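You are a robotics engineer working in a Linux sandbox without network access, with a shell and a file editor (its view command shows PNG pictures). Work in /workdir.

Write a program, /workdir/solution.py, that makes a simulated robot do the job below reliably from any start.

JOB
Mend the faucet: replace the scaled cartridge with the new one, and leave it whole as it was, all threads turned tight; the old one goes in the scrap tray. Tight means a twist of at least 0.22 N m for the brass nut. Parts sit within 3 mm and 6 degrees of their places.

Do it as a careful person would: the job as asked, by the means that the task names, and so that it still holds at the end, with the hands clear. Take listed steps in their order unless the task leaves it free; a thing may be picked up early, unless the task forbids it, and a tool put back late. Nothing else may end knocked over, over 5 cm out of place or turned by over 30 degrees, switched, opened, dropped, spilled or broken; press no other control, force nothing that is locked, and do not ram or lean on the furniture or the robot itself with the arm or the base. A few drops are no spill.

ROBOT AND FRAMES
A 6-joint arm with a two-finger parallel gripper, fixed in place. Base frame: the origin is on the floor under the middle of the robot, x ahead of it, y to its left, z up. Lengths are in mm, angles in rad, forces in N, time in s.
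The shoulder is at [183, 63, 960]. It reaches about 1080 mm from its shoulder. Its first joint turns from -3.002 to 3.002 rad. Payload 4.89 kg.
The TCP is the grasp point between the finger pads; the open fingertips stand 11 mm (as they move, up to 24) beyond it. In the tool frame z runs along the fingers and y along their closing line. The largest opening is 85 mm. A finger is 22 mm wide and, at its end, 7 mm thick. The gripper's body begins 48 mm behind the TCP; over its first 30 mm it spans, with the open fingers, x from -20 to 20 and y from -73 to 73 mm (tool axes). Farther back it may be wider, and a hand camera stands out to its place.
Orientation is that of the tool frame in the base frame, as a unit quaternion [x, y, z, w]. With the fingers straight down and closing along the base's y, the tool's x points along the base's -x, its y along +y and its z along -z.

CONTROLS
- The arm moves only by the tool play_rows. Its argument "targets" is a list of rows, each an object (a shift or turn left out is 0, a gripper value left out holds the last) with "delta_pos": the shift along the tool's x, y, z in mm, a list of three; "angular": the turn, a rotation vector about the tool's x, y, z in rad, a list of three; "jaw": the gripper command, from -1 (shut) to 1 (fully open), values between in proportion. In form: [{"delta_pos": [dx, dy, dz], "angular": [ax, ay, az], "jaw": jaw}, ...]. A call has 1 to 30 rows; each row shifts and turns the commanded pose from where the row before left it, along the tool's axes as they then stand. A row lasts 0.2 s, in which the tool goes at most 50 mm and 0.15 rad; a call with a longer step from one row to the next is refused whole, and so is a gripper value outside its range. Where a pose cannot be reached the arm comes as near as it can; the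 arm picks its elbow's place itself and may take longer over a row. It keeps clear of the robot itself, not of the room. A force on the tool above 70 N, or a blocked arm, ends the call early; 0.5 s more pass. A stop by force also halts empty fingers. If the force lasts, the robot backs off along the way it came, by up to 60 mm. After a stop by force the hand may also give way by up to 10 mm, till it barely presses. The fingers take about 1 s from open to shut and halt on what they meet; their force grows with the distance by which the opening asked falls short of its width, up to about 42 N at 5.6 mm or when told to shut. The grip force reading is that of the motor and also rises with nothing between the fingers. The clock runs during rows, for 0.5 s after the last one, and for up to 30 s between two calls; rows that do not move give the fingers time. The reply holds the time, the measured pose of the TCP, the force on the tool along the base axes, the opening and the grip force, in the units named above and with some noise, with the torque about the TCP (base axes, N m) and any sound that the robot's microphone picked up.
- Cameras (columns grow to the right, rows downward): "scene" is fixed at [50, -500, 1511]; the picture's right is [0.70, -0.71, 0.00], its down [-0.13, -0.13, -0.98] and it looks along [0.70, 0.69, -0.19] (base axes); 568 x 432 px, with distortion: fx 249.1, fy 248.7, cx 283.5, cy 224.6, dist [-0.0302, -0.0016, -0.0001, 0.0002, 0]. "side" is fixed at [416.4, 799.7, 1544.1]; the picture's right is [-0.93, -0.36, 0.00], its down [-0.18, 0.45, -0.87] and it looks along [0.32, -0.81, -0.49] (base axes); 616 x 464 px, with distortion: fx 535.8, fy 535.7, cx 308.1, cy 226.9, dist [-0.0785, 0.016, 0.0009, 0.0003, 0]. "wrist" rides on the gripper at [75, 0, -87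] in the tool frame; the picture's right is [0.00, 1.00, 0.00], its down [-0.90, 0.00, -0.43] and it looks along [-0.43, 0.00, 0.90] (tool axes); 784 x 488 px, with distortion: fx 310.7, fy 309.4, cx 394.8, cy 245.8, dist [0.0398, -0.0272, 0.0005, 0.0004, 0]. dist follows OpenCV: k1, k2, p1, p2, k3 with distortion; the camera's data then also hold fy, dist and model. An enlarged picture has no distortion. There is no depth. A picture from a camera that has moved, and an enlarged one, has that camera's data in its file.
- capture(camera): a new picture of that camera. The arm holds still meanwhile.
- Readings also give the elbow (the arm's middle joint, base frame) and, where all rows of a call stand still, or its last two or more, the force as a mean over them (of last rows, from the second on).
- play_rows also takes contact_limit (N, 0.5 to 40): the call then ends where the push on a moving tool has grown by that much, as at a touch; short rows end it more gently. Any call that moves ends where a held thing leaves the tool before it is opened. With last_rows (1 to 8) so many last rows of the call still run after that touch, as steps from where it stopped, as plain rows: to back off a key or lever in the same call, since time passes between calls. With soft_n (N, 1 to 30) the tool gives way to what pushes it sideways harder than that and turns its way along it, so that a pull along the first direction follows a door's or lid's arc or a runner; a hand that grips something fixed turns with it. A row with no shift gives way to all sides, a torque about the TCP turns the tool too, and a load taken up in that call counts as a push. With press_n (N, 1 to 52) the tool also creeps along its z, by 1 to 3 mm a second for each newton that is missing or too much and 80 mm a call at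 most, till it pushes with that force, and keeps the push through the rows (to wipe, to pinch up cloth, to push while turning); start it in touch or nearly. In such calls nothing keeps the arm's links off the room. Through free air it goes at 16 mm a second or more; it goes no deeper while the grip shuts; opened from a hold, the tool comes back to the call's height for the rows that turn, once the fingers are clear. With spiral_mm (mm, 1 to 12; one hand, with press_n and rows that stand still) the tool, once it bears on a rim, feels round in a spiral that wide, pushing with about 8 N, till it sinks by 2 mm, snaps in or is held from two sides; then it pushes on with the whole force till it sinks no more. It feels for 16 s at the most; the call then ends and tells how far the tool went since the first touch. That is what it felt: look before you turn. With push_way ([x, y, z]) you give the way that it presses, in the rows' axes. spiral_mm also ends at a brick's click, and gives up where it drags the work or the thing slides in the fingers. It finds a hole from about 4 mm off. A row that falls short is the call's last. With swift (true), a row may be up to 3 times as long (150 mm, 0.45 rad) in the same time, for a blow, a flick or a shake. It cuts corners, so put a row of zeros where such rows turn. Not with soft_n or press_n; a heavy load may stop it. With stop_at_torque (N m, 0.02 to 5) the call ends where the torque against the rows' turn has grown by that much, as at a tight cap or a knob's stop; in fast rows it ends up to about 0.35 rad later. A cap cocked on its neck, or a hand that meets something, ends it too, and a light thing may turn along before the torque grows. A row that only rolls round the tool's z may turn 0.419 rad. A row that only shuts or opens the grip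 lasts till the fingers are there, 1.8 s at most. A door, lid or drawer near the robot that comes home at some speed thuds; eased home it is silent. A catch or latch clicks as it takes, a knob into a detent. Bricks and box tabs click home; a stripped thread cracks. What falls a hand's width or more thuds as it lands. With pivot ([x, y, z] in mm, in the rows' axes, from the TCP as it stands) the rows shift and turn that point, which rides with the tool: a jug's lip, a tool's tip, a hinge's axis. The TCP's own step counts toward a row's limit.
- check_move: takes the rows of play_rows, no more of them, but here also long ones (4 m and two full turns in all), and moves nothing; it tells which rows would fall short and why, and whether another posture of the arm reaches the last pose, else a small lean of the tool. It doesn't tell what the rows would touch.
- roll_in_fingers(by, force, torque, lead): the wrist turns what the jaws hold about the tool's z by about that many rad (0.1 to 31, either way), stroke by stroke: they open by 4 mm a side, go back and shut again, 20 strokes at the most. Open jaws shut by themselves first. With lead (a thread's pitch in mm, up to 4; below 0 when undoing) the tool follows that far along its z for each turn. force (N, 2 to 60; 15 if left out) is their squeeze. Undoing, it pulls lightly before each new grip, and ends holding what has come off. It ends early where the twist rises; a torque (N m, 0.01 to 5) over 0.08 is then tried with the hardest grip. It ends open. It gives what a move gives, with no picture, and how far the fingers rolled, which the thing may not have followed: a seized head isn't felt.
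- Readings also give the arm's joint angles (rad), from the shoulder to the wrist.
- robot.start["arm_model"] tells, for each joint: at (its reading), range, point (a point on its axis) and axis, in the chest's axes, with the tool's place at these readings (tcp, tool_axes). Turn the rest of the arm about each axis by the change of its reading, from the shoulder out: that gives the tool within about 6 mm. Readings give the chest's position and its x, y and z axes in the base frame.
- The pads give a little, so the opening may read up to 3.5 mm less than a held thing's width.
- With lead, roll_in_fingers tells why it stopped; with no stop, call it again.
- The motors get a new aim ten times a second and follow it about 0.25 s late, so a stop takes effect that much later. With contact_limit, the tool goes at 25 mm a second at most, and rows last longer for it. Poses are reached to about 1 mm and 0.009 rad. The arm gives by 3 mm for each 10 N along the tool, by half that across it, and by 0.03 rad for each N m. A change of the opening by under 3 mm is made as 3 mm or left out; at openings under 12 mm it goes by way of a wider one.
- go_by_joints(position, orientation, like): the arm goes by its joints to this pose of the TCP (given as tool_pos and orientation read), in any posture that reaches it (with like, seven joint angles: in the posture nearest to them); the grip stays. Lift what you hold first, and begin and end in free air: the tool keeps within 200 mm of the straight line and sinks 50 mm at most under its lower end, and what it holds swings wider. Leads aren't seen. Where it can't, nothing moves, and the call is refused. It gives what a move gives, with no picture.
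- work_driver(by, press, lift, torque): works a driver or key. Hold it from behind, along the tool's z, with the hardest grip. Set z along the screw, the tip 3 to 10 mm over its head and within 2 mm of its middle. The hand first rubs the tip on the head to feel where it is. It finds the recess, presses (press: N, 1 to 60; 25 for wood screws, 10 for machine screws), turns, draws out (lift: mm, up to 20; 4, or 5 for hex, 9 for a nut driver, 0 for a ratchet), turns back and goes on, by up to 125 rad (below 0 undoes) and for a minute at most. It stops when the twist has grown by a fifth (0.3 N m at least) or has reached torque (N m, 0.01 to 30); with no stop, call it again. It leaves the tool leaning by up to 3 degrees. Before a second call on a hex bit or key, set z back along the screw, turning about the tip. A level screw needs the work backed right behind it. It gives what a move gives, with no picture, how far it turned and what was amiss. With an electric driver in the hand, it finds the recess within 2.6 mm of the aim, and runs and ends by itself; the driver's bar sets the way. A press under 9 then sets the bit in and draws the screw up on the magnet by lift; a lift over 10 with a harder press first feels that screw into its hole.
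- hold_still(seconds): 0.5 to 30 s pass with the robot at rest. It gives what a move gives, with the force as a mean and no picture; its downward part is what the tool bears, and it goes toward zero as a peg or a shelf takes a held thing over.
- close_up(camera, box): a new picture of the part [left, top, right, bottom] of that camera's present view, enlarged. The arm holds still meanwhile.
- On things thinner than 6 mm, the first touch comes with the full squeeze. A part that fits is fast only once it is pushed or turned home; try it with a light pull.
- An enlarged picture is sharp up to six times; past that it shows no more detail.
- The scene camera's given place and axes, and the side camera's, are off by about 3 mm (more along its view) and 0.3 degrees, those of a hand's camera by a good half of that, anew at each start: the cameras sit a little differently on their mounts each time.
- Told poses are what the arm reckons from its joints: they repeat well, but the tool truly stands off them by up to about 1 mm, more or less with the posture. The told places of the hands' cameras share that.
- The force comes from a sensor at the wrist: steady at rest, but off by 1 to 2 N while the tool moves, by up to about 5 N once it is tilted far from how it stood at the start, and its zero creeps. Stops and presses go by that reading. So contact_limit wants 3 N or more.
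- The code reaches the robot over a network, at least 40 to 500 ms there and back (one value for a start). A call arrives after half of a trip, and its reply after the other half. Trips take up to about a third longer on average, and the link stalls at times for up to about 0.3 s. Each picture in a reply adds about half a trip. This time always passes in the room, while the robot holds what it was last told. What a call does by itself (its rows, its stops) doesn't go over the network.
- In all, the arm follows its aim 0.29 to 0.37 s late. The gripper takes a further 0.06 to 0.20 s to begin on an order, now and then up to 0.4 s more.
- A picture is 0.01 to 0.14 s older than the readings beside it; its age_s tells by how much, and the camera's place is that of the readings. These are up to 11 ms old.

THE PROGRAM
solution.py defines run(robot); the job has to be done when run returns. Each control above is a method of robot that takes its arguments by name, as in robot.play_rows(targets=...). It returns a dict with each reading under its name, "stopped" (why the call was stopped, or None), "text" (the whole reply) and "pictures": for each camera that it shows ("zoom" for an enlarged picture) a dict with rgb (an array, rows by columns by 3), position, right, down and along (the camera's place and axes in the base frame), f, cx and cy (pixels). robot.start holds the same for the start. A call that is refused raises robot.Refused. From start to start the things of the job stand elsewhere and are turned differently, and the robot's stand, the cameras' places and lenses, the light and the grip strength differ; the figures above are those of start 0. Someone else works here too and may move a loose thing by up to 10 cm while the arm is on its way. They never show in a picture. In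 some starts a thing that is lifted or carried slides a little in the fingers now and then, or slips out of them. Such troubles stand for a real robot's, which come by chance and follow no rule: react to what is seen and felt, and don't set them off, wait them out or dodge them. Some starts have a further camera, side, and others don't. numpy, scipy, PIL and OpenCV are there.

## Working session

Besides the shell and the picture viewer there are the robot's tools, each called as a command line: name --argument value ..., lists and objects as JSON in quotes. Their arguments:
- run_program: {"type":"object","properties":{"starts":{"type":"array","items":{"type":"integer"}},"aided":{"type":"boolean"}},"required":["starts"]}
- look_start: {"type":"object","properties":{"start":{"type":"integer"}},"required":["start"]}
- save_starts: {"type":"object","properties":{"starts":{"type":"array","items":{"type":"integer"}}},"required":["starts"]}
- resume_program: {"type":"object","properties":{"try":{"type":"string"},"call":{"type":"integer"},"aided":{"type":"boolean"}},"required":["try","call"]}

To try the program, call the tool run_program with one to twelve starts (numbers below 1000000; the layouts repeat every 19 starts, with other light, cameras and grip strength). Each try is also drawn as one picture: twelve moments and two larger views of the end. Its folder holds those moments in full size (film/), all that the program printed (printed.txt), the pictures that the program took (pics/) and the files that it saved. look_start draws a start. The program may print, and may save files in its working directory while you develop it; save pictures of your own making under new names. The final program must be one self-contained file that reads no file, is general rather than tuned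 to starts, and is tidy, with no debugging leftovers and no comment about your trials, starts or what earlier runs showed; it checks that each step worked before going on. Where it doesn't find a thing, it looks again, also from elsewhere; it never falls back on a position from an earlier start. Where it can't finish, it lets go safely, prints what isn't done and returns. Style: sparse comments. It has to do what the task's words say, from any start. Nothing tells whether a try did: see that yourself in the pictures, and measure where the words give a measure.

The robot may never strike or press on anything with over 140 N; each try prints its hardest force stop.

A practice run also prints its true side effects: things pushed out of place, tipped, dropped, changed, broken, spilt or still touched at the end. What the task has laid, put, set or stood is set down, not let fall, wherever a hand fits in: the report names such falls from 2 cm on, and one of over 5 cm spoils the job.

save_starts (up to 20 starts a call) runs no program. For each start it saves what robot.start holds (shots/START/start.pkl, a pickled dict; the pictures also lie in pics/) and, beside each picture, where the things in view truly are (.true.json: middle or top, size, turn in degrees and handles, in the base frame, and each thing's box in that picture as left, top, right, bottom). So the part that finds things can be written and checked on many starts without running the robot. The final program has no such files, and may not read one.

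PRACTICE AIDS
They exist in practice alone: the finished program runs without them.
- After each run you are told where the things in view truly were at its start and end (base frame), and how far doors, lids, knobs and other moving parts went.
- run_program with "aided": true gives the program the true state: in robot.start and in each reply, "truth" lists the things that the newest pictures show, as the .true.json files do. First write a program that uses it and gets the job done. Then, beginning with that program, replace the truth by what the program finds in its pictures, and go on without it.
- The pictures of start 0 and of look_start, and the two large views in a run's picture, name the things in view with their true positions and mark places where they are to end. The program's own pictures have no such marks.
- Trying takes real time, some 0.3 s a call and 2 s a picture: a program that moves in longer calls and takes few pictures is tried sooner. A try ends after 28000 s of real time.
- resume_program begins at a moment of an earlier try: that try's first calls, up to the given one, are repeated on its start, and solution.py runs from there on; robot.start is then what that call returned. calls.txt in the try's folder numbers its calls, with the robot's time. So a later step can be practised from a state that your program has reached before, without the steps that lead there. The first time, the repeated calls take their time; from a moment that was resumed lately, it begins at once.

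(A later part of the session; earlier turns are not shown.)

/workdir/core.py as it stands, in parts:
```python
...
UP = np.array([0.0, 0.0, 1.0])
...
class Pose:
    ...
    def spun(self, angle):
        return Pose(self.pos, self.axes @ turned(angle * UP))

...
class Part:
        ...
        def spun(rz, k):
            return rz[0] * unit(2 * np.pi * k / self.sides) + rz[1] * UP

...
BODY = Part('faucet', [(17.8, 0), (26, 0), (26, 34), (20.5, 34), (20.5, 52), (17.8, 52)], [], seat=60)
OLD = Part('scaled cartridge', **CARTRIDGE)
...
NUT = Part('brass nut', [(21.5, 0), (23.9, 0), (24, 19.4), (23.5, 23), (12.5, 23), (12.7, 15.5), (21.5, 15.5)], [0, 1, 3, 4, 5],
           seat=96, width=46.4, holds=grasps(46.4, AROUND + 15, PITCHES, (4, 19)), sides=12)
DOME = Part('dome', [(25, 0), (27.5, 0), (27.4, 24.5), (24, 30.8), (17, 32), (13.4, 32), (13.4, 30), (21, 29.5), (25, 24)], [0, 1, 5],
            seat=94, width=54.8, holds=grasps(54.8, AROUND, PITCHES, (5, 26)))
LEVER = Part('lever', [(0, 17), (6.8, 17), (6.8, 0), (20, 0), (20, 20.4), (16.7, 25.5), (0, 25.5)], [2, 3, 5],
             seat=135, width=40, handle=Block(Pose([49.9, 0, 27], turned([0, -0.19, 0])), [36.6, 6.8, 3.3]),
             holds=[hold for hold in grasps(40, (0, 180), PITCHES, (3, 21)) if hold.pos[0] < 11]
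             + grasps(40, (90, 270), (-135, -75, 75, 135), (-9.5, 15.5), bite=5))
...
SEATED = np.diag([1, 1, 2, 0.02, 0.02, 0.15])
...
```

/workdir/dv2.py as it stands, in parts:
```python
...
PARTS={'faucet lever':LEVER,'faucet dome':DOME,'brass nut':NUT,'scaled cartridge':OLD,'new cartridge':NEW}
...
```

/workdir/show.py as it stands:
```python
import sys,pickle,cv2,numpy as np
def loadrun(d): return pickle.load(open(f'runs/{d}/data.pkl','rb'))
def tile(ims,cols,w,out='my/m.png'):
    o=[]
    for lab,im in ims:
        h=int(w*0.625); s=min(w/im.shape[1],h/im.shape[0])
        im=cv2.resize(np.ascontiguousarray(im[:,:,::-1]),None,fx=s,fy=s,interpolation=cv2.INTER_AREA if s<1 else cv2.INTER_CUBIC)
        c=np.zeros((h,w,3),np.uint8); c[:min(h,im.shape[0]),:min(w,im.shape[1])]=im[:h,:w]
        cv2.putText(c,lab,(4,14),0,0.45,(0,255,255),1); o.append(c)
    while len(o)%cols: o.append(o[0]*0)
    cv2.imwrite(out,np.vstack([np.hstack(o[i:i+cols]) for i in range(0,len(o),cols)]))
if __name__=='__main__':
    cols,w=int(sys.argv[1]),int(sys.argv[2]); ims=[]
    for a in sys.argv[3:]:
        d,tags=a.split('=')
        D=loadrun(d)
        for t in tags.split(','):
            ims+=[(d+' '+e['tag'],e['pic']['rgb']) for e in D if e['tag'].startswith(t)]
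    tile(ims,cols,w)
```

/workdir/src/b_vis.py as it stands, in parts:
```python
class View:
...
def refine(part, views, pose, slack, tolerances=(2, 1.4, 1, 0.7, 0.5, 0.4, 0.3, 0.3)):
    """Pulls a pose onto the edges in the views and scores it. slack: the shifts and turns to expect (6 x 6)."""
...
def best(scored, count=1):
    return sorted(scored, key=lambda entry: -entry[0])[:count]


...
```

```bash
cd /workdir; cat src/f_job.py
```

```text
CLOSED_TIP, LEVER_TOP, STEM_TOP, COLLAR_TOP, THREAD, PITCH = 24.6, 160.5, 152, 112, 6, 2
SURE, SEEN, GLIMPSED, TIGHT = 0.48, 0.38, 0.3, 0.36


class Setback(Exception):
    """A step went wrong, and may be tried again."""


class Impasse(Exception):
    """There is no use in trying a step again."""


class Hand:
    """Moves about the room and keeps track of the part in the fingers. Strays are parts that have to be looked for."""

    def __init__(self, robot):
        self.arm, self.room = Arm(robot), None
        self.held = self.hold = None
        self.strays = set()

    @property
    def held_pose(self):
        return self.arm.pose * self.hold.inverse()

    def move(self, goal, **how):
        """Goes straight to a pose; true if one of the limits given stopped it."""
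        stopped = self.arm.go(goal, **how)
        if self.held and not self.arm.gripping:
            part, self.held = self.held, None
            self.arm.robot.hold_still(seconds=2)
            self.lose(part, Pose(at(self.arm.pose.pos, self.room.bench)))
            raise Setback(f'the {part.name} slipped out of the fingers')
        if stopped and not {'contact_limit', 'stop_at_torque'} & set(how):
            raise Setback(stopped)
        return bool(stopped)

    def lose(self, part, near):
        self.room.seated = [other for other in self.room.seated if other is not part]
        self.room.lying[part] = near
        self.strays.add(part)

    def travel(self, goal):
        here, body = self.arm.aim, hand_points(self.arm.opening, 85)
        if self.held:
            body = np.vstack([body, self.hold.local(np.vstack([self.held.corners, self.held.points[::20]]))])
        z = self.room.cruise(route(here, goal, 20, 0.3), body)
        for pose in [here.level_with(z)] * int(z > here.pos[2] + 1) + [goal.level_with(z)] * int(z > goal.pos[2] + 1) + [goal]:
            self.move(pose)

    def clasp(self, part, hard=False):
        self.arm.set_jaws(0 if hard else part.width - 3.5)
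        if not self.arm.gripping or abs(self.arm.opening - part.width) > 3:
            raise Setback(f'the fingers did not close on the {part.name} as they should')

    def release(self):
        """Opens the fingers and draws them back."""
        if self.held:
            self.lose(self.held, self.held_pose)
            self.held = None
        self.arm.set_jaws(self.arm.opening + PLAY)
        self.move(self.arm.pose.back(APPROACH), step=15)

    def check_hold(self):
        """Sees whether the part has slid in the fingers."""
        part, tool, pose = self.held, self.arm.pose, self.held_pose
        view = self.arm.look(pose.place(part.middle), 50)
        slack = np.kron(np.eye(2), tool.axes) @ IN_HAND
        score, seen = best(refine(part, [view], pose + -slide * UP, slack) for slide in (0, 4, 8))[0]
        shift = seen.pos - pose.pos
        if score > 0.4 and (apart(shift, UP) > 1.2 or abs(shift[2]) > 4 or Rotation.from_matrix(seen.axes.T @ pose.axes).magnitude() > 0.03):
            self.hold = seen.inverse() * tool


class Finder(Hand):
    def survey(self):
        self.room = Room(self.measure_faucet(*self.sight_logo()))
        self.references = self.overlook()
        self.room.map_bench(self.references)
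        self.find_tray()
        blue = [spot for view in self.references for spot in blue_spots(view, self.room.bench)]
        nearest = min(blue, key=lambda spot: apart(spot, self.room.faucet.pos), default=self.room.faucet.pos)
        self.lose(NEW, Pose(at(nearest, self.room.bench)))
        self.search(NEW)

    def sight_logo(self):
        for bearing in heading(self.arm.pose.pos - SHOULDER) + np.array([0, 0.5, -0.5, 1, -1, 1.5, -1.5]):
            self.move(overview(np.clip(bearing, -2, 2)))
            guess = at(find_slab(self.arm.look(), SHOULDER[2] - 40), SHOULDER[2] + 80)
            self.move(overview(np.clip(heading(guess - SHOULDER), -2, 2)))
            view = self.arm.look(guess, 130)
            pixels = find_logo(view, guess)
            if pixels is not None:
                blue, red = view.point(pixels, guess[2])
                return (view, pixels), red, heading(red - blue) - np.pi / 2
        raise Impasse('the faucet was not found')

    def measure_faucet(self, sight, logo, yaw):
        """Sights the logo from all round, which also calibrates the camera, and touches it for its height."""
        sights, out = [sight], outward(logo)
        stations = [(170 * UP - 90 * out + 110 * np.cross(UP, out), 0), (90 * UP - 60 * out, 0)]
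        for offset, roll in stations + [(40 * UP, roll) for roll in (2.6, 1, -0.55, -2.1)]:
            self.move(upright(logo + offset, roll))
            view = self.arm.look(logo, 0.6 * offset[2])
            pixels = find_logo(view, logo)
            if pixels is not None:
                sights.append((view, pixels))
                self.arm.mount, logo, yaw = solve_mount(sights, [*logo, yaw])
            if len(sights) < 2:
                raise Setback('the mark on the lever was lost from sight')
        self.arm.set_jaws(0)
        if len(sights) < 6 or not self.move(self.arm.aim.level_with(logo[2] + CLOSED_TIP - 8), step=1.5, contact_limit=4):
            raise Setback('the faucet could not be measured')
        self.arm.mount, logo, yaw = solve_mount(sights, [*logo, yaw], self.arm.pose.pos[2] - CLOSED_TIP)
        self.move(self.arm.aim + 20 * UP)
        self.arm.set_jaws(85)
        return Pose(logo - LEVER_TOP * UP, turned(yaw * UP))

    def look_from(self, pose, *zoom):
        self.travel(pose)
        if self.arm.opening < 80:
            self.arm.set_jaws(85)
        return self.arm.look(*zoom)

    def overlook(self):
        return [self.look_from(overview(heading(self.room.grid.mean((0, 1)) - SHOULDER) + side)) for side in (-0.28, 0.28)]

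    def find_tray(self):
        bearing = heading((self.room.tray or self.room.faucet).pos - SHOULDER)
        for side in (0, 0.3, -0.3, 0.7, -0.7):
            tray = find_tray(self.look_from(overview(bearing + side)), self.room.bench)
            if tray:
                self.room.tray = tray
                return
        raise Impasse('the scrap tray was not found')

    def inspect(self, part):
        """Looks down on the faucet and gives the pose of a part that should be on its seat."""
        axis = self.room.faucet.pos
        view = self.look_from(upright(axis + 208 * UP - 20 * outward(axis)), self.room.seat(part).place(part.middle), 60 if part.handle else 48)
        self.room.follow_faucet(view)
        view.screens, seat = self.room.screens(part), self.room.seat(part)
        spins = [0] if part.handle else np.arange(0, part.period, 0.14)
        score, pose = best(refine(part, [view], seat.spun(spin), SEATED) for spin in spins)[0]
        turn = heading(seat.local(pose.place(unit(0.0))) - seat.local(pose.pos))
        if score < SEEN or np.linalg.norm(pose.pos - seat.pos) > 3 or part.handle and abs(turn) > 0.06:
            self.lose(part, seat)
            raise Setback(f'the {part.name} is not on its seat')
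        return seat.spun(turn)

    def confirm(self, part):
        """From just above it, sees whether a part lies as it is thought to, and where exactly."""
        pose = self.room.lying[part]
        view = self.arm.look(pose.place(part.middle), 55)
        view.screens = self.room.screens(part)
        score, pose = best(refine(part, [view], start, RESTING) for start in (pose, scan(part, [view], pose, square(12, 1.5))[1]))[0]
        if score < GLIMPSED:
            self.strays.add(part)
            return False
        self.room.lying[part] = pose
        self.strays.discard(part)
        return True

    def look_twice(self, part, spot, across):
        """Views of a spot from two sides, with the fingers out of the way."""
        out, height = outward(spot), max(self.room.bench + 205 - spot[2], 110)
        sides = [(height + 72) * (side * turned(across * UP) @ out - 0.39 * out) for side in (-0.27, 0.27)]
        views = [self.look_from(upright(spot + height * UP + 75 * out + side), spot + 15 * UP, 80) for side in sides]
        for view in views:
            view.screens = self.room.screens(part)
        return views

    def judge(self, part, views, score, pose):
        """A sighting counts for nothing if it is inside something else, or if it is the other cartridge."""
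        middle = pose.place(part.middle)
        buried = self.room.clearance(middle[None], part) < -3 and middle[2] < self.room.seat(part).pos[2]
        other = part in (OLD, NEW) and not self.room.on_faucet(pose) and any(blue_body(part, view, pose) for view in views) != (part is NEW)
        return 0 if buried or other or middle[2] < self.room.bench else score, pose

    def likely_spots(self, part):
        room, last = self.room, self.room.lying[part].pos
        if apart(last, room.faucet.pos) < 60:
            yield room.seat(part).pos
        yield at(last, room.level(last))
        grid = room.grid * [1, 1, 0] + (room.level(room.grid)[..., None] + 12) * UP
        views = self.overlook()
        spots = [spot for pair in zip(self.references, views) for spot in changed_spots(*pair, grid)]
        spots += [spot for view in views for spot in blue_spots(view, room.bench) if part is NEW]
        yield from (at(spot, room.level(spot)) for spot in sorted(spots, key=lambda spot: apart(spot, last))[:12])

    def sightings(self, part):
        """Quick looks at the likely spots, then a closer study of those views, then looks at the bench all around."""
        room = self.room
        around = sorted(room.lying[part].pos + square(160, 80), key=lambda spot: apart(spot, room.lying[part].pos))
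        for spots, across in ((self.likely_spots(part), np.pi / 2), ((at(spot, room.level(spot)) for spot in around), 0.4)):
            looks = []
            for spot in spots:
                if apart(spot, SHOULDER) < 1050 and all(np.linalg.norm(spot - other) > 25 for other, _ in looks):
                    views = self.look_twice(part, spot, across)
                    looks.append((spot, views))
                    yield self.judge(part, views, *locate(part, views, spot, {spot[2], *room.level(spot + square(45, 15))}))
            for spot, views in looks[:10]:
                yield self.judge(part, views, *locate_leaning(part, views, spot))

    def search(self, part):
        for score, pose in self.sightings(part):
            if SEEN < score < SURE:
                views = self.look_twice(part, pose.place(part.middle) - 15 * UP, 0.9)
                score, pose = self.judge(part, views, *refine(part, views, pose, FREE))
            if score > SEEN:
                self.room.lying[part] = pose
                self.strays.discard(part)
                return
        raise Impasse(f'the {part.name} was not found')


class Fitter(Finder):
    def pick(self, part, for_fitting=False):
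        """Takes a part from its seat or from wherever it lies."""
        room = self.room
        if part in self.strays:
            self.search(part)
        seated = part in room.seated
        pose = self.inspect(part) if seated else room.lying[part]
        hold = room.choose_hold(part, pose, for_fitting)
        if hold is None:
            raise Impasse(f'the fingers cannot get at the {part.name}')
        self.arm.set_jaws(part.width + PLAY)
        self.travel((pose * hold).back(APPROACH))
        if not seated:
            if not self.confirm(part):
                raise Setback(f'the {part.name} is no longer where it was')
            pose = room.lying[part]
            self.move((pose * hold).back(APPROACH - 10))
        self.lose(part, pose)
        if self.move(pose * hold, step=5, contact_limit=7):
            raise Setback(f'the fingers met something on their way to the {part.name}')
        if room.on_faucet(pose):
            self.work_loose(part)
        self.clasp(part)
        del room.lying[part]
        self.strays.discard(part)
        self.held, self.hold = part, hold
        if not room.on_faucet(pose):
            self.move(self.arm.aim.back(APPROACH), step=5, contact_limit=15)

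    def work_loose(self, part):
        self.clasp(part, hard=part is not DOME)
        start = self.arm.aim
        if part is NUT:
            self.unscrew()
        elif self.move(start + 42 * UP, step=2, contact_limit=40) or self.arm.reading['wrist_force'][2] < -15:
            if self.arm.gripping:
                self.move(start, step=2, contact_limit=10)
            raise Setback(f'the {part.name} did not come away in the fingers')

    def twist(self, angle, rise=0.0, **how):
        """Turns the hand about the faucet's axis and follows the thread."""
        goal = Pose(at(self.room.faucet.pos, self.arm.aim.pos[2] + rise - PITCH * angle / (2 * np.pi)), self.arm.aim.axes)
        return self.move(goal.spun(angle), loaded=True, **how)

    def regrip(self, angle, height):
        """Lets go of the nut, which stands at this height above its seat, and takes it again further round."""
        self.arm.set_jaws(NUT.width + PLAY)
        grip = self.room.seat(NUT).pos + (height + next(filter(aligned, NUT.holds)).pos[2]) * UP
        self.move(Pose(grip, facing(heading(self.arm.aim.axes[:, 0]))), step=5)
        if angle:
            self.move(self.arm.aim.spun(angle), turn=0.4)
        self.clasp(NUT, hard=True)

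    def unscrew(self):
        height = 0
        for _ in range(8):
            stroke = self.arm.roll + ROLL
            self.twist(-stroke, rise=2.5)
            if not self.move(self.arm.aim + 30 * UP, step=2, contact_limit=5):
                return
            height = min(height + PITCH * stroke / (2 * np.pi), THREAD)
            self.regrip(2 * ROLL, height)
        raise Setback('the brass nut did not come off')

    def screw_on(self):
        """Runs the nut down its thread, the last turn slowly, and tightens it."""
        left = 2 * np.pi * THREAD / PITCH
        self.regrip(0, THREAD)
        while left > -7:
            start, quick = self.arm.roll, left > 2
            stroke = min(ROLL - start, left - 1.8) if quick else ROLL - start
            stopped = self.twist(stroke, rise=-1.0, turn=0.14 if quick else 0.03, stop_at_torque=0.4 if quick else 0.25)
            if stopped and self.tighten():
                return
            left -= max(self.arm.roll - start, 0.2)
            if self.arm.roll > ROLL - 0.1:
                self.regrip(-2 * ROLL, max(PITCH * left / (2 * np.pi), 0))
        raise Setback('the brass nut did not come tight')

    def tighten(self):
        def torque():
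            self.arm.play([{}])
            return self.arm.reading['torque'][2]

        for _ in range(15):
            self.move(self.arm.aim.spun(0.025), loaded=True)
            readings = [torque(), torque()]
            if np.mean(readings) > 0.2 and np.mean(readings + [torque() for _ in range(3)]) > TIGHT:
                return True
        return False

    def put_down(self, spots):
        part = self.held
        rest = self.room.choose_rest(part, self.hold, spots)
        if rest is None:
            raise Impasse(f'there is no room to put the {part.name} down')
        self.travel(rest * self.hold + 55 * UP)
        self.check_hold()
        self.move(rest * self.hold + 45 * UP)
        landed = self.move(rest * self.hold + -16 * UP, step=2.5, contact_limit=4)
        if not landed or self.held_pose.pos[2] > rest.pos[2] + 15:
            self.room.obstacles.append(Block(Pose(rest.pos), [0, 0, 40], 25))
            raise Setback(f'the {part.name} did not land where it should')
        self.release()
        self.room.lying[part] = self.room.lying[part].level_with(rest.pos[2])
        self.confirm(part)

    def insert(self, part):
        """Lowers the held part onto the faucet till it stops, and lets go."""
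        seat = self.room.seat(part)
        roll = posture(seat * self.hold)[2]
        if abs(roll) > ROLL and not part.handle:
            seat = seat.spun(roll)
        top, entered, push = (COLLAR_TOP, 24, 25) if part is NEW else (STEM_TOP, 13, 10)
        above = seat.level_with(self.room.bench + top + 18)
        self.travel(above * self.hold)
        self.check_hold()
        self.move(above * self.hold + -6 * UP)
        for feel in (False, True):
            if feel:
                self.arm.play([{}] * 5, press_n=10, spiral_mm=4)
                self.arm.aim = self.arm.pose
            self.move(self.arm.aim.level_with((seat * self.hold).pos[2] - 22), step=2, contact_limit=push, loaded=True)
            if self.held_pose.pos[2] < seat.pos[2] + entered:
                return
        raise Setback(f'the {part.name} did not go onto the faucet')

    def press_home(self, part):
        """Pushes on a part's top with the closed fingers: the lever till it snaps, the cartridge till it is down."""
        def home():
            force = self.arm.reading['wrist_force'][2]
            return self.arm.pose.pos[2] < top[2] + 1.5 and (self.arm.snapped or force > (48 if part is LEVER else 15))

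        top = self.room.seat(part).pos + (part.height + CLOSED_TIP) * UP
        self.arm.set_jaws(0)
        for _ in range(3):
            self.move(Pose(top - 8 * UP, self.arm.aim.axes), step=2, contact_limit=4)
            while not home() and self.arm.reading['wrist_force'][2] < 50 and self.arm.aim.pos[2] > top[2] - 35:
                self.move(self.arm.aim + -3 * UP, step=1, loaded=True)
            done, heard = home(), len(self.arm.heard)
            self.move(self.arm.aim.level_with(self.arm.pose.pos[2] + 2), step=1.5, loaded=True)
            self.move(self.arm.aim + 12 * UP, step=5)
            if done and 'pop' not in self.arm.heard[heard:]:
                return
        raise Setback(f'the {part.name} did not go home')

    def remove(self, part):
        if part in self.strays:
            self.search(part)
        if part in self.room.seated or self.room.on_faucet(self.room.lying[part]):
            self.pick(part)
            self.put_down(self.room.bench_spots())

    def scrap(self, part):
        self.find_tray()
        self.pick(part)
        self.put_down(self.room.tray_spots())
        self.find_tray()
        if part in self.strays:
            self.search(part)
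        if not self.room.in_tray(self.room.lying[part].place(part.points)).all():
            raise Setback(f'the {part.name} is not inside the tray')

    def fit(self, part):
        for _ in range(5):
            self.pick(part, for_fitting=True)
            if aligned(self.hold):
                break
            self.put_down(self.room.bench_spots())
        else:
            raise Setback(f'the {part.name} is not upright yet')
        self.arm.heard = ''
        self.insert(part)
        if part is NUT:
            self.lose(part, self.held_pose)
            self.held = None
            self.screw_on()
        self.release()
        if part in (NEW, LEVER):
            self.press_home(part)
        self.inspect(part)
        del self.room.lying[part]
        self.strays.discard(part)
        self.room.seated.append(part)

    def let_go(self):
        if self.held:
            self.put_down(self.room.bench_spots())
        else:
            self.release()

    def attempt(self, step, *part, tries=10):
        for again in range(tries):
            try:
                if again:
                    self.let_go()
                return step(*part)
            except (Setback, self.arm.robot.Refused) as setback:
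                print(f'Trying again: {setback}')
        raise Impasse('too many setbacks')


def run(robot):
    fitter = Fitter(robot)
    steps = [('survey the bench', fitter.survey)]
    steps += [(f'take off the {part.name}', fitter.remove, part) for part in (LEVER, DOME, NUT)]
    steps += [(f'put the {OLD.name} in the scrap tray', fitter.scrap, OLD)]
    steps += [(f'fit the {part.name}', fitter.fit, part) for part in (NEW, NUT, DOME, LEVER)]
    try:
        while steps:
            fitter.attempt(*steps[0][1:])
            steps.pop(0)
        print('The faucet is mended.')
    except Impasse as impasse:
        print(f'Giving up: {impasse}. Not done: {", ".join(step[0] for step in steps)}.')
        with suppress(Impasse, Setback, robot.Refused):
            fitter.let_go()
    with suppress(Setback, robot.Refused):
        fitter.move(fitter.arm.aim.level_with(max(fitter.arm.aim.pos[2], SHOULDER[2] + 150)))
        fitter.move(overview(heading(fitter.arm.aim.pos - SHOULDER)))
```

```bash
cd /workdir; cat harness.py exp_fault.py hl.sh st.py pv.py mk.sh; ls runs
```

```text
import sys; sys.path.insert(0,'/workdir')
import core, numpy as np, pickle, functools, traceback, time
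from core import *
np.set_printoptions(suppress=True,precision=1,linewidth=200)
LOG=open('log.txt','w'); DATA=[]; STACK=[]; J=[]
def log(*a): print('  '*len(STACK),*a,file=LOG,flush=True)
NAMES={'faucet lever':LEVER,'faucet dome':DOME,'brass nut':NUT,'scaled cartridge':OLD,'new cartridge':NEW}
def fmt(x):
    if isinstance(x,Part): return x.name
    if isinstance(x,Pose):
        return f'<{x.pos} tilt {np.degrees(x.tilt):.0f} yaw {np.degrees(heading(x.axes[:,0])):.1f}>' if x.pos.ndim==1 else '<poses>'
    if isinstance(x,np.ndarray): return str(x) if x.size<7 else f'[{x.shape}]'
    if isinstance(x,(tuple,list)): return '('+', '.join(map(fmt,x[:4]))+')'
    if isinstance(x,float): return f'{x:.2f}'
    if isinstance(x,View): return 'view'
    return str(x)[:40]
class Spy:
    def __init__(s,r): s._r=r; s.start=r.start; s.Refused=r.Refused; s.truth={}; s.n=0
    def __getattr__(s,k):
        f=getattr(s._r,k)
        def call(**kw):
            s.n+=1; r=f(**kw)
            if 'tool_pos' in r and k=='play_rows':
                ex=[l[:70] for l in r['text'].split('\n') if l.startswith(('stopped','heard','mean f','row','note','felt','the ','It','it')) or 'reach' in l]
                o={a:b for a,b in kw.items() if a!='targets'}
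                log(f"#{s.n} {len(kw['targets'])}r {o or ''} t={r['clock']} p={r['tool_pos']} F={r['wrist_force']} Tz={r['torque'][2]} op={r['opening']} gf={r['grasp_force']} j6={r['joint angles'][-1]}",ex or '')
                if 'spiral_mm' in kw: log(r['text'])
            T={t['name']:t for t in r.get('truth',[]) if 'centre' in t and 'size' in t}
            for n,t in T.items():
                o=s.truth.get(n)
                if n in NAMES and (o is None or np.abs(np.subtract(o['centre'],t['centre'])).max()>1 or abs(o['yaw']-t['yaw'])>1 or o['tilt']!=t['tilt']):
                    log('     TRUE',n,t['centre'],'yaw',t['yaw'],'tilt',t['tilt'],t['foot_top_z'])
            s.truth.update(T)
            if r.get('pictures') and k in('capture','close_up'):
                j=J[0] if J else None
                DATA.append(dict(tag='/'.join(STACK),n=s.n,pic=list(r['pictures'].values())[0],truth=T,mount=j and j.arm.mount,
                   tool=j and (j.arm.pose.pos,j.arm.pose.axes),faucet=j and j.room and (j.room.faucet.pos,j.room.faucet.axes)))
                log(f'#{s.n} picture {len(DATA)-1}')
            return r
        return call
def trace(owner,name,method=True,quiet=False):
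    f=getattr(owner,name)
    @functools.wraps(f)
    def g(*a,**k):
        if not quiet: log('>',name,*map(fmt,a[method:]))
        STACK.append(name+''.join(':'+x.name for x in a if isinstance(x,Part))); t=time.process_time()
        try: r=f(*a,**k)
        except Exception as e:
            STACK.pop(); log('!',name,repr(e)); raise
        STACK.pop()
        if r is not None and name!='look_twice': log('<',name,fmt(r),f'{time.process_time()-t:.1f}s')
        return r
    setattr(owner,name,g)
for n in 'survey measure_faucet find_tray inspect confirm look_twice search pick work_loose unscrew screw_on tighten put_down insert press_home remove scrap fit let_go check_hold release nudge'.split():
    if hasattr(Fitter,n): trace(Fitter,n)
trace(Room,'choose_hold'); trace(core,'locate',False,True); trace(core,'locate_leaning',False,True); trace(Fitter,'judge',True,True); trace(Room,'choose_rest',True,True); trace(core,'slab_motion',False,True); trace(core,'solve_mount',False,True); trace(core,'changed_spots',False,True)
_best=core.best
def best2(scored,count=1):
    r=_best(scored,count)
    if STACK and STACK[-1].split(':')[0] in('inspect','confirm','check_hold') and r and isinstance(r[0][1],Pose):
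        log('  fit',fmt(r[0]),'expected',fmt(J[0].held_pose) if J[0].held else '')
    return r
core.best=best2
_init=Fitter.__init__
def init(s,r): _init(s,r); J[:]=[s]
Fitter.__init__=init
def save():
    for e in DATA:
        if e['pic'] is not None and not isinstance(e['pic']['rgb'],bytes): e['pic']=dict(e['pic'])
    pickle.dump(DATA,open('data.pkl','wb'))
def run(robot,main=None):
    try: (main or core.run)(Spy(robot))
    except Exception: traceback.print_exc(file=sys.stdout)
    finally: save()
import harness
from harness import *
class Faulty:
    def __init__(s,r,p,most):
        s._r=r; s.start=r.start; s.Refused=r.Refused; s.p=p; s.left=most; s.jaw=1
        s.rng=np.random.default_rng(int(r.start['pictures']['wrist']['rgb'].astype(int).sum())%100000)
    def __getattr__(s,k): return getattr(s._r,k)
    def play_rows(s,targets,**kw):
        j=J[0]; top=STACK[-1] if STACK else ''
        if 'jaw' in targets[0]: s.jaw=targets[0]['jaw']
        moving='delta_pos' in targets[0]
        lift=moving and top.startswith('work_loose') and kw.get('contact_limit')==40
        carry=moving and j.held and not ('contact_limit' in kw and not top.startswith('pick'))
        near=apart(j.arm.pose.pos,j.room.faucet.pos)<30 if j.room else False
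        if s.left and (lift or carry) and s.rng.random()<s.p*(1.5 if near or len(targets)>6 else 0.4):
            s.left-=1; k=int(s.rng.integers(8*lift,len(targets)))
            rows=targets[:k]+[dict(targets[k],jaw=min(1,(j.arm.opening+3.5)/42.5-1))]+targets[k+1:k+3]
            log('INJECT',top,k,len(targets))
            r=s._r.play_rows(targets=rows[:30]); s._r.hold_still(seconds=0.6)
            r=dict(s._r.play_rows(targets=[{'jaw':s.jaw}])); r['stopped']='the held thing left the tool; the commanded pose is now the measured one'
            return r
        return s._r.play_rows(targets=targets,**kw)
def run(robot): harness.run(robot,lambda spy: core.run(Faulty(spy,0.2,6)))
# hl.sh run from-pattern nlines
sed -n "/$2/,\$p" runs/$1/log.txt | grep -v "^ *#[0-9]* [0-9]*r \|picture\|> release\|> check_hold\|> confirm\|> search\|> let_go\|> choose_hold\|slab_motion\|< confirm\|! remove\|! fit\|! scrap\|> look_twice\|< locate (\|> pick\|< inspect" | sed 's/^ *//; s/  */ /g; s/expected.*//' | awk '/^TRUE/{k=$2 $3; if(k!=pk && p) print p; p=$0; pk=k; next} {if(p) print p; p=""; pk=""; print}' | cut -c1-130 | head -${3:-40}
import re,sys,glob,numpy as np
np.set_printoptions(suppress=True,precision=1,linewidth=200)
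def nums(s): return np.array([float(x) for x in re.findall(r'-?\d+\.?\d*',s)])
for d in sorted(glob.glob(f'runs/{sys.argv[1]}_*'),key=lambda d:int(d.split('start')[1])):
    L=open(d+'/log.txt').read()
    m=re.search(r'< measure_faucet <\[(.*?)\] tilt 0 yaw (.*?)>',L); f=nums(m[1]); yaw=np.radians(float(m[2]))
    u=re.search(r'> unscrew(.*?)> put_down',L,re.S)
    out=''
    if u:
        R=[(nums(p),nums(F),float(j)) for p,F,j in re.findall(r'p=\[(.*?)\] F=\[(.*?)\] .* gf=[2-5]\d\.\d j6=(\S+)',u[1])]
        P=np.array([r[0] for r in R[:-2]]); F=np.array([r[1] for r in R[:-2]])
        e=(P.mean(0)-f)[:2]; b=np.arctan2(f[1],f[0]-60)
        rot=lambda e,a:np.array([e[0]*np.cos(a)+e[1]*np.sin(a),-e[0]*np.sin(a)+e[1]*np.cos(a)])
        out=f'contact-logo base {e} faucet {rot(e,yaw)} radial {rot(e,b)} Fmax {np.hypot(F[:,0],F[:,1]).max():.0f}'
    sc=[(n.split()[-1][:3],s) for n,s in re.findall(r'> inspect ([a-z ]+)\n(?:.*\n)*?\s+fit \((\S+),',L)]
    print(d[5:],f[2],out,' '.join(a+b[1:] for a,b in sc),'spiral' if 'spiral_mm' in L else '')
import sys; from show import *
cols,w=int(sys.argv[1]),int(sys.argv[2]); ims=[]
for a in sys.argv[3:]:
    d,ks=a.split('='); D=loadrun(d)
    ims+=[(f"{d} {k} "+D[int(k)]['tag'].split('/')[-1],D[int(k)]['pic']['rgb']) for k in ks.split(',')]
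tile(ims,cols,w)
cat src/[a-z]_*.py > core.py
002_start0
003_start0
004_start0
005_start0
006_start0
007_start0
008_start0
009_start0
010_start0
011_start0
012_start0
013_start0
014_start0
015_start0
016_start9
017_start9
018_start9
019_start9
020_start0
020_start1
020_start10
020_start11
020_start2
020_start3
020_start4
020_start5
020_start6
020_start7
020_start8
020_start9
021_start1
022_start0
023_start0
024_start1
024_start10
024_start11
024_start12
024_start2
024_start3
024_start4
024_start5
024_start6
024_start7
024_start8
024_start9
025_start13
025_start14
025_start15
025_start16
025_start17
025_start18
025_start4
025_start9
```

```bash
cd /workdir; for s in 13 15 16 18 9; do echo "== $s"; cat runs/025_start$s/printed.txt | cut -c1-170 | tail -12; done
```

```text
== 13
Trying again: the lever did not come away in the fingers
Trying again: the dome did not come away in the fingers
Trying again: the brass nut is not on its seat
== 15
Trying again: the dome slipped out of the fingers
Trying again: the brass nut slipped out of the fingers
Trying again: the scaled cartridge slipped out of the fingers
Giving up: the fingers cannot get at the scaled cartridge. Not done: put the scaled cartridge in the scrap tray, fit the new cartridge, fit the brass nut, fit the dome, f
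== 16
Trying again: the lever did not come away in the fingers
Trying again: the brass nut slipped out of the fingers
Trying again: the brass nut is no longer where it was
Trying again: row 1 steps farther than a row can; nothing moved
Trying again: row 1 steps farther than a row can; nothing moved
Trying again: row 1 steps farther than a row can; nothing moved
Trying again: row 1 steps farther than a row can; nothing moved
Trying again: row 1 steps farther than a row can; nothing moved
Trying again: row 1 steps farther than a row can; nothing moved
Trying again: row 1 steps farther than a row can; nothing moved
Trying again: row 1 steps farther than a row can; nothing moved
Giving up: too many setbacks. Not done: fit the brass nut, fit the dome, fit the lever.
== 18
Trying again: the lever slipped out of the fingers
Trying again: the dome slipped out of the fingers
Trying again: the brass nut slipped out of the fingers
Trying again: the scaled cartridge slipped out of the fingers
Giving up: the fingers cannot get at the scaled cartridge. Not done: put the scaled cartridge in the scrap tray, fit the new cartridge, fit the brass nut, fit the dome, f
== 9
Trying again: the lever did not come away in the fingers
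Trying again: the fingers met something on their way to the dome
Trying again: the brass nut is not on its seat
Trying again: the scaled cartridge is not on its seat
Giving up: the scaled cartridge was not found. Not done: put the scaled cartridge in the scrap tray, fit the new cartridge, fit the brass nut, fit the dome, fit the lever
```

```bash
cd /workdir; sh hl.sh 025_start15 "> scrap" 40; echo; sh hl.sh 025_start9 "> remove lever" 50
```

```text
> scrap scaled cartridge
> find_tray
> inspect scaled cartridge
fit (0.44, <[660.8 491.3 959.3] tilt 1 yaw 135.8>) 
< choose_hold <[ 0. 0. 62.1] tilt 180 yaw 60.0> 0.1s
> work_loose scaled cartridge
TRUE scaled cartridge [660.0, 492.0, 1037.0] yaw -45.0 tilt 0 [1000.0, 1074.0]
> put_down [(77, 3)]
< choose_rest <[440.9 717.2 885.5] tilt 0 yaw 150.0> 0.1s
TRUE scaled cartridge [660.0, 492.0, 1103.0] yaw -45.0 tilt 0 [1066.0, 1140.0]
INJECT put_down 9 10
TRUE scaled cartridge [421.0, 649.0, 902.0] yaw -13.0 tilt 90 [883.0, 920.0]
! put_down Setback('the scaled cartridge slipped out of the fingers')
> scrap scaled cartridge
> find_tray
< judge (0.36, <[421.2 652. 902.9] tilt 90 yaw 167.6>) 0.0s
< changed_spots ([822.8 416.3 893.5], [714.8 575.3 893.5], [423.8 665.3 897.5], [696.8 545.3 932. ]) 0.1s
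< changed_spots ([825.8 422.3 893.5], [420.8 659.3 897.5], [747.8 527.3 893.5], [720.8 515.3 932. ]) 0.1s
< judge (0.65, <[428.4 684.8 902.8] tilt 90 yaw -12.6>) 0.0s
! pick Impasse('the fingers cannot get at the scaled cartridge')

> remove lever
> inspect lever
fit (0.57, <[ 661.8 562.4 1013.7] tilt 0 yaw 135.3>) 
< choose_hold <[ 0. 0. 25.5] tilt 180 yaw 0.0> 0.0s
> work_loose lever
INJECT work_loose:lever 14 21
TRUE faucet lever [642.0, 593.0, 1037.0] yaw -49.0 tilt 23 [1003.0, 1070.0]
! work_loose Setback('the lever did not come away in the fingers')
! pick Setback('the lever did not come away in the fingers')
TRUE faucet lever [642.0, 593.0, 1036.0] yaw -50.0 tilt 21 [1003.0, 1070.0]
> remove lever
< judge (0.25, <[ 655.2 557.8 1034.4] tilt 90 yaw 133.8>) 0.0s
TRUE brass nut [661.0, 562.0, 987.0] yaw -45.0 tilt 0 [976.0, 999.0]
< judge (0, <[657.5 570.6 918. ] tilt 0 yaw 133.7>) 0.0s
< changed_spots ([751.6 751.2 891.5], [724.6 787.2 891.5], [742.6 691.2 891.5], [697.6 823.2 891.5]) 0.1s
< changed_spots ([832.6 655.2 891.5], [796.6 628.2 891.5], [805.6 691.2 891.5], [877.6 655.2 891.5]) 0.1s
< judge (0.16, <[736.7 631.1 879.5] tilt 0 yaw 135.6>) 0.0s
< judge (0.19, <[714.8 609.1 918. ] tilt 0 yaw 134.7>) 0.0s
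< judge (0.24, <[824.6 612. 899.5] tilt 90 yaw 45.1>) 0.0s
< judge (0.24, <[730.7 747.1 899.5] tilt 90 yaw -112.5>) 0.0s
< judge (0.22, <[737.3 676.1 899.5] tilt 90 yaw 117.7>) 0.0s
< judge (0.25, <[816.1 650.7 899.5] tilt 90 yaw 59.9>) 0.0s
< judge (0.24, <[729.6 748.5 899.5] tilt 90 yaw 67.5>) 0.0s
< judge (0.23, <[753.7 738.6 899.5] tilt 90 yaw 68.1>) 0.0s
< judge (0.24, <[862. 649.2 899.5] tilt 90 yaw 45.2>) 0.0s
< judge (0.21, <[752.9 791. 899.5] tilt 90 yaw 62.1>) 0.0s
< locate_leaning (0.57, <[ 679.3 583.8 1043.7] tilt 124 yaw 44.5>) 21.3s
< judge (0.57, <[ 679.3 583.8 1043.7] tilt 124 yaw 44.5>) 0.0s
> remove dome
> inspect dome
fit (0.38, <[661.9 562.7 972.7] tilt 0 yaw 135.0>) 
< choose_hold <[ 0. 3.3 27.3] tilt 165 yaw 90.0> 0.1s
TRUE faucet lever [643.0, 593.0, 1036.0] yaw -51.0 tilt 22 [1002.0, 1070.0]
! pick Setback('the fingers met something on their way to the dome')
> remove dome
< judge (0.50, <[625.5 505.3 945.3] tilt 89 yaw 125.5>) 0.0s
> remove brass nut
> inspect brass nut
fit (0.22, <[662.5 562.1 976.3] tilt 0 yaw 156.7>) 
! inspect Setback('the brass nut is not on its seat')
! pick Setback('the brass nut is not on its seat')
> remove brass nut
< judge (0.59, <[616.2 513.7 998.6] tilt 90 yaw 133.2>) 0.0s
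> scrap scaled cartridge
> find_tray
> inspect scaled cartridge
fit (0.13, <[662.1 561.3 957. ] tilt 0 yaw 135.1>) 
! inspect Setback('the scaled cartridge is not on its seat')
! pick Setback('the scaled cartridge is not on its seat')
> scrap scaled cartridge
```

```bash
cd /workdir; grep -n "picture\|judge\|leaning\|TRUE\|Setback\|> remove" runs/025_start9/log.txt | sed 's/  */ /g' | cut -c1-130 | sed -n 18,90p; ls runs/025_start9 runs/025_start9/film | head -30
```

```text
53: < judge (0.76, <[795. 463.9 879.2] tilt 0 yaw -0.1>) 0.0s
54: > remove lever
60: #37 picture 13
75: TRUE faucet lever [635.0, 589.0, 1030.0] yaw -44.0 tilt 22 [992.0, 1068.0]
77: TRUE faucet lever [642.0, 593.0, 1037.0] yaw -49.0 tilt 23 [1003.0, 1070.0]
78: ! work_loose Setback('the lever did not come away in the fingers')
79: ! pick Setback('the lever did not come away in the fingers')
80: ! remove Setback('the lever did not come away in the fingers')
84: TRUE faucet lever [642.0, 593.0, 1036.0] yaw -50.0 tilt 21 [1003.0, 1070.0]
86: > remove lever
91: #51 picture 14
93: #53 picture 15
95: < judge (0.25, <[ 655.2 557.8 1034.4] tilt 90 yaw 133.8>) 0.0s
99: TRUE brass nut [661.0, 562.0, 987.0] yaw -45.0 tilt 0 [976.0, 999.0]
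100: #56 picture 16
104: #60 picture 17
106: < judge (0, <[657.5 570.6 918. ] tilt 0 yaw 133.7>) 0.0s
109: #63 picture 18
111: #65 picture 19
117: #68 picture 20
121: #72 picture 21
123: < judge (0.16, <[736.7 631.1 879.5] tilt 0 yaw 135.6>) 0.0s
128: #76 picture 22
132: #80 picture 23
134: < judge (0.19, <[714.8 609.1 918. ] tilt 0 yaw 134.7>) 0.0s
139: #84 picture 24
143: #88 picture 25
145: < judge (0.24, <[824.6 612. 899.5] tilt 90 yaw 45.1>) 0.0s
150: #92 picture 26
154: #96 picture 27
156: < judge (0.24, <[730.7 747.1 899.5] tilt 90 yaw -112.5>) 0.0s
161: #100 picture 28
165: #104 picture 29
167: < judge (0.22, <[737.3 676.1 899.5] tilt 90 yaw 117.7>) 0.0s
172: #108 picture 30
176: #112 picture 31
178: < judge (0.25, <[816.1 650.7 899.5] tilt 90 yaw 59.9>) 0.0s
183: #116 picture 32
187: #120 picture 33
189: < judge (0.24, <[729.6 748.5 899.5] tilt 90 yaw 67.5>) 0.0s
194: #124 picture 34
198: #128 picture 35
200: < judge (0.23, <[753.7 738.6 899.5] tilt 90 yaw 68.1>) 0.0s
205: #132 picture 36
209: #136 picture 37
211: < judge (0.24, <[862. 649.2 899.5] tilt 90 yaw 45.2>) 0.0s
216: #140 picture 38
220: #144 picture 39
222: < judge (0.21, <[752.9 791. 899.5] tilt 90 yaw 62.1>) 0.0s
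223: < locate_leaning (0.57, <[ 679.3 583.8 1043.7] tilt 124 yaw 44.5>) 21.3s
224: < judge (0.57, <[ 679.3 583.8 1043.7] tilt 124 yaw 44.5>) 0.0s
225: > remove dome
231: #148 picture 40
242: TRUE faucet lever [643.0, 593.0, 1036.0] yaw -51.0 tilt 22 [1002.0, 1070.0]
243: ! pick Setback('the fingers met something on their way to the dome')
244: ! remove Setback('the fingers met something on their way to the dome')
249: > remove dome
256: #160 picture 41
260: #164 picture 42
262: < judge (0.50, <[625.5 505.3 945.3] tilt 89 yaw 125.5>) 0.0s
263: > remove brass nut
269: #168 picture 43
272: ! inspect Setback('the brass nut is not on its seat')
273: ! pick Setback('the brass nut is not on its seat')
274: ! remove Setback('the brass nut is not on its seat')
279: > remove brass nut
284: #173 picture 44
288: #177 picture 45
290: < judge (0.59, <[616.2 513.7 998.6] tilt 90 yaw 133.2>) 0.0s
295: #180 picture 46
300: #183 picture 47
303: ! inspect Setback('the scaled cartridge is not on its seat')
304: ! pick Setback('the scaled cartridge is not on its seat')
runs/025_start9:
calls.txt
data.pkl
film
film.png
log.txt
pics
printed.txt
solution.py

runs/025_start9/film:
00_0s.png
01_26s.png
02_51s.png
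03_92s.png
04_120s.png
05_159s.png
06_202s.png
07_282s.png
08_350s.png
09_513s.png
10_634s.png
11_756s.png
```

```bash
cd /workdir; python pv.py 3 520 025_start9=14,15,40,41,43,46
```

```text
(no output)
```

View /workdir/my/m.png

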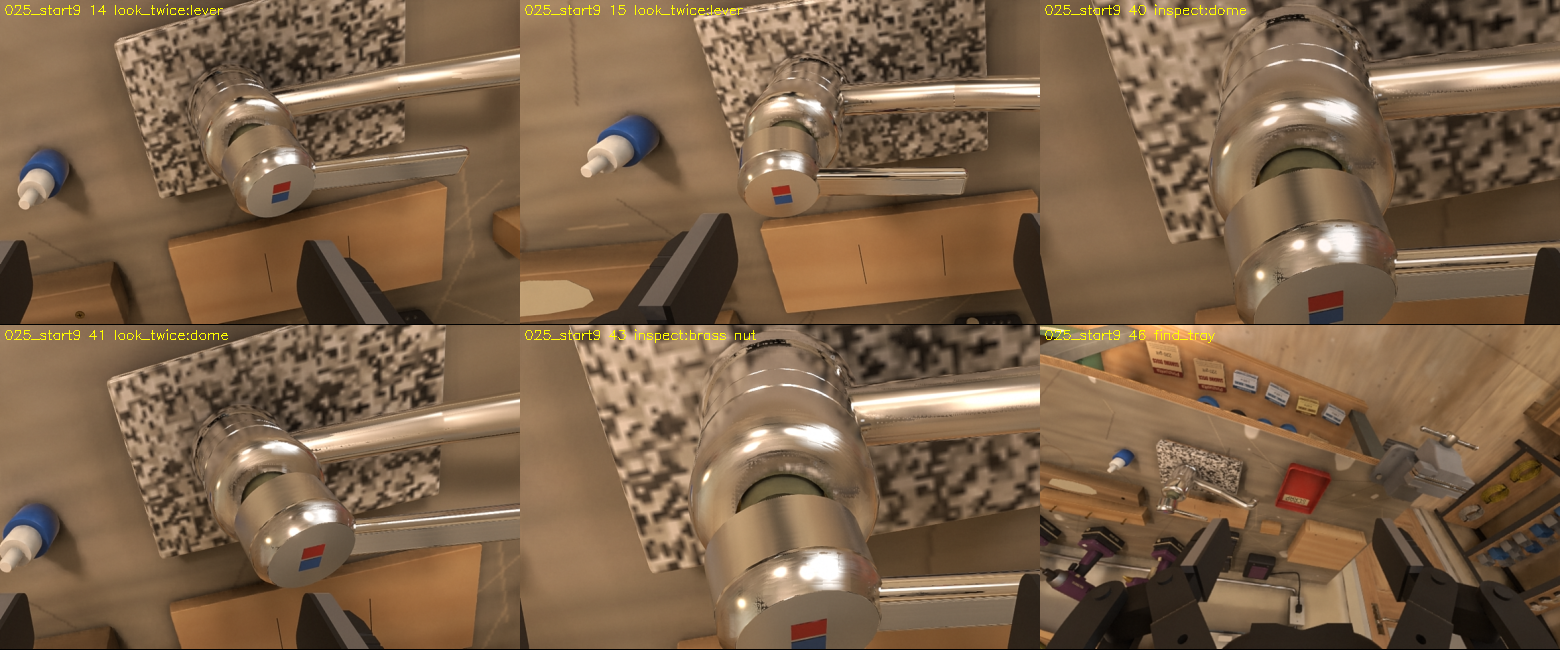

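```bash
cd /workdir; sh mk.sh; cat dv2.py; cat ds.py | head -60
```

```text
from core import *
from show import *
import pickle,glob,time
np.set_printoptions(suppress=True,precision=2,linewidth=200)
M=pickle.load(open('mounts.pkl','rb'))
PARTS={'faucet lever':LEVER,'faucet dome':DOME,'brass nut':NUT,'scaled cartridge':OLD,'new cartridge':NEW}
def overlay(part,v,pose,half=None,size=400,lab=''):
    P,n=part.outline(v,pose); p=v.pixel(P)
    c=(p.min(0)+p.max(0))/2; h=half or (p.max(0)-p.min(0)).max()*0.62; s=size/2/h
    A=np.array([[s,0,size/2-s*c[0]],[0,s,size/2-s*c[1]]])
    im=cv2.warpAffine(v.rgb,A,(size,size),flags=cv2.INTER_CUBIC)
    im=np.uint8(np.clip(im*(150/max(np.percentile(im,75),1)),0,255))
    _,m=match(v,P,n,0.3)
    for q,w in zip(p,m): cv2.circle(im,tuple(np.int32(np.round((q*s+A[:,2])*4))),5,(0,255,0) if w>0.4 else (255,0,255),-1,cv2.LINE_AA,2)
    cv2.putText(im,lab,(4,14),0,0.45,(255,255,0),1)
    return im
def grid(ims,cols,out='my/m.png'):
    ims=list(ims)
    while len(ims)%cols: ims.append(ims[0]*0)
    cv2.imwrite(out,np.vstack([np.hstack(ims[i:i+cols]) for i in range(0,len(ims),cols)])[:,:,::-1])
def views(d,tag,m=None):
    if m is None: m=M['020_'+d.split('_')[1]][0]
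    return [View(e['pic'],m) for e in loadrun(d) if e['tag']==tag]
from dv2 import *
import re,sys,os
os.environ['OMP_NUM_THREADS']='1'
def centre(part,p): return p.place(np.array([33.3,0,18.5]) if part.handle else part.middle)
def pairs(pat):
    for d in sorted(glob.glob(pat)):
        try: D=loadrun(d[5:])
        except: continue
        L=open(d+'/log.txt').read()
        for m in re.finditer(r'> look_twice ([a-z ]+) \[(.*?)\] (\S+)\n(?:.*\n)*?.*picture (\d+)\n',L):
            k=int(m[4])
            if k+1<len(D): yield d[5:],k,m[1],np.array(m[2].split(),float),D[k],D[k+1]
if __name__=='__main__':
    cv2.setNumThreads(1); out=[]; rng=np.random.default_rng(0)
    for i,(d,k,name,spot,a,b) in enumerate(pairs('runs/02[5]_*')):
        if i%2!=int(sys.argv[1]): continue
        F=Pose(*a['faucet']); V=[View(e['pic'],e['mount']) for e in (a,b)]
        T={**a['truth'],**b['truth']}
        for n,part in PARTS.items():
            there=n in T and np.abs(np.array(T[n]['centre'])-spot)[:2].max()<50
            if part is NEW and not there or part.name!=name and not there and (apart(spot,F.pos)>130 or rng.random()<0.5): continue
            for v in V: v.screens=[(BODY,F+60*UP)]+[(OLD,F+78*UP)]*(part not in(OLD,NEW))
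            s,p=locate(part,V,spot,{spot[2],F.pos[2],*[F.pos[2]+SLAB]*int(apart(spot,F.pos)<180)})
            err=np.linalg.norm(centre(part,p)-T[n]['centre']) if n in T else 999
            out.append(dict(d=d,k=k,n=n,s=s,parts=p.parts,err=err,there=there,pos=F.local(p.place(part.middle)),tilt=np.degrees(p.tilt),ttilt=T[n]['tilt'] if n in T else None,tpos=F.local(np.array(T[n]['centre'])) if n in T else None))
    pickle.dump(out,open(f'/tmp/ds{sys.argv[1]}.pkl','wb'))
```

```bash
cd /workdir; cat > t26.py <<'EOF'
from dv2 import *
import collections,sys
cv2.setNumThreads(1)
R=collections.defaultdict(list)
byname={p.name:p for p in PARTS.values()}
for d in sorted(glob.glob('runs/024_*'))+sorted(glob.glob('runs/020_*'))[:0]:
    for e in loadrun(d[5:]):
        tag=e['tag'].split('/')[-1]
        if not tag.startswith('inspect'): continue
        part=byname[tag.split(':')[1]]; F=Pose(*e['faucet']); fit='fit' in e['tag'].split('/')[0]
        v=View(e['pic'],e['mount'])
        for q in (LEVER,DOME,NUT,OLD):
            v.screens=[(BODY,F+60*UP)]+[(OLD,F+78*UP)]*(q is not OLD)
            seat=F+q.seat*UP
            s,p=best(refine(q,[v],seat.spun(a),SEATED) for a in ([0] if q.handle else np.arange(0,q.period,0.14)))[0]
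            ok=np.linalg.norm(p.pos-seat.pos)<3
            R[part.name+('+' if fit else '-'),q.name].append(round(float(s),2)*(1 if ok else -1))
for k in sorted(R): 
    if k[0][:-1]==k[1] or 'cartridge' in k[0] and 'cartridge' in k[1]: print('TRUE',k,sorted(R[k]))
for k in sorted(R): 
    if not(k[0][:-1]==k[1] or 'cartridge' in k[0] and 'cartridge' in k[1]): print(k,max(R[k]),max(np.abs(R[k])))
EOF
python t26.py
```

```text
TRUE ('brass nut+', 'brass nut') [0.61, 0.63, 0.65, 0.66, 0.66, 0.67, 0.69, 0.7, 0.71, 0.71]
TRUE ('brass nut-', 'brass nut') [0.61, 0.63, 0.64, 0.65, 0.65, 0.66, 0.66, 0.67, 0.67, 0.69, 0.69]
TRUE ('dome+', 'dome') [0.45, 0.46, 0.5, 0.52, 0.53, 0.53, 0.53, 0.56, 0.57, 0.58]
TRUE ('dome-', 'dome') [0.46, 0.47, 0.48, 0.48, 0.49, 0.5, 0.5, 0.53, 0.54, 0.55, 0.55]
TRUE ('lever+', 'lever') [0.36, 0.48, 0.51, 0.53, 0.54, 0.54, 0.54, 0.55, 0.56, 0.57]
TRUE ('lever-', 'lever') [0.48, 0.5, 0.52, 0.53, 0.53, 0.54, 0.54, 0.55, 0.56, 0.56, 0.57, 0.57]
TRUE ('new cartridge+', 'scaled cartridge') [0.73, 0.74, 0.76, 0.77, 0.78, 0.78, 0.8, 0.81, 0.81, 0.83, 0.83]
TRUE ('scaled cartridge-', 'scaled cartridge') [0.47, 0.48, 0.49, 0.5, 0.5, 0.5, 0.5, 0.52, 0.55, 0.55, 0.57]
('brass nut+', 'dome') 0.24 0.24
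('brass nut+', 'lever') 0.11 0.11
('brass nut+', 'scaled cartridge') 0.54 0.54
('brass nut-', 'dome') 0.22 0.22
('brass nut-', 'lever') 0.1 0.1
('brass nut-', 'scaled cartridge') 0.5 0.5
('dome+', 'brass nut') 0.29 0.29
('dome+', 'lever') 0.12 0.12
('dome+', 'scaled cartridge') 0.51 0.51
('dome-', 'brass nut') 0.3 0.3
('dome-', 'lever') 0.11 0.11
('dome-', 'scaled cartridge') 0.52 0.52
('lever+', 'brass nut') 0.18 0.18
('lever+', 'dome') 0.25 0.25
('lever+', 'scaled cartridge') 0.11 0.11
('lever-', 'brass nut') 0.19 0.19
('lever-', 'dome') 0.18 0.18
('lever-', 'scaled cartridge') 0.09 0.09
('new cartridge+', 'brass nut') 0.19 0.19
('new cartridge+', 'dome') 0.21 0.21
('new cartridge+', 'lever') 0.1 0.1
('scaled cartridge-', 'brass nut') 0.17 0.17
('scaled cartridge-', 'dome') 0.22 0.22
('scaled cartridge-', 'lever') 0.1 0.1
```

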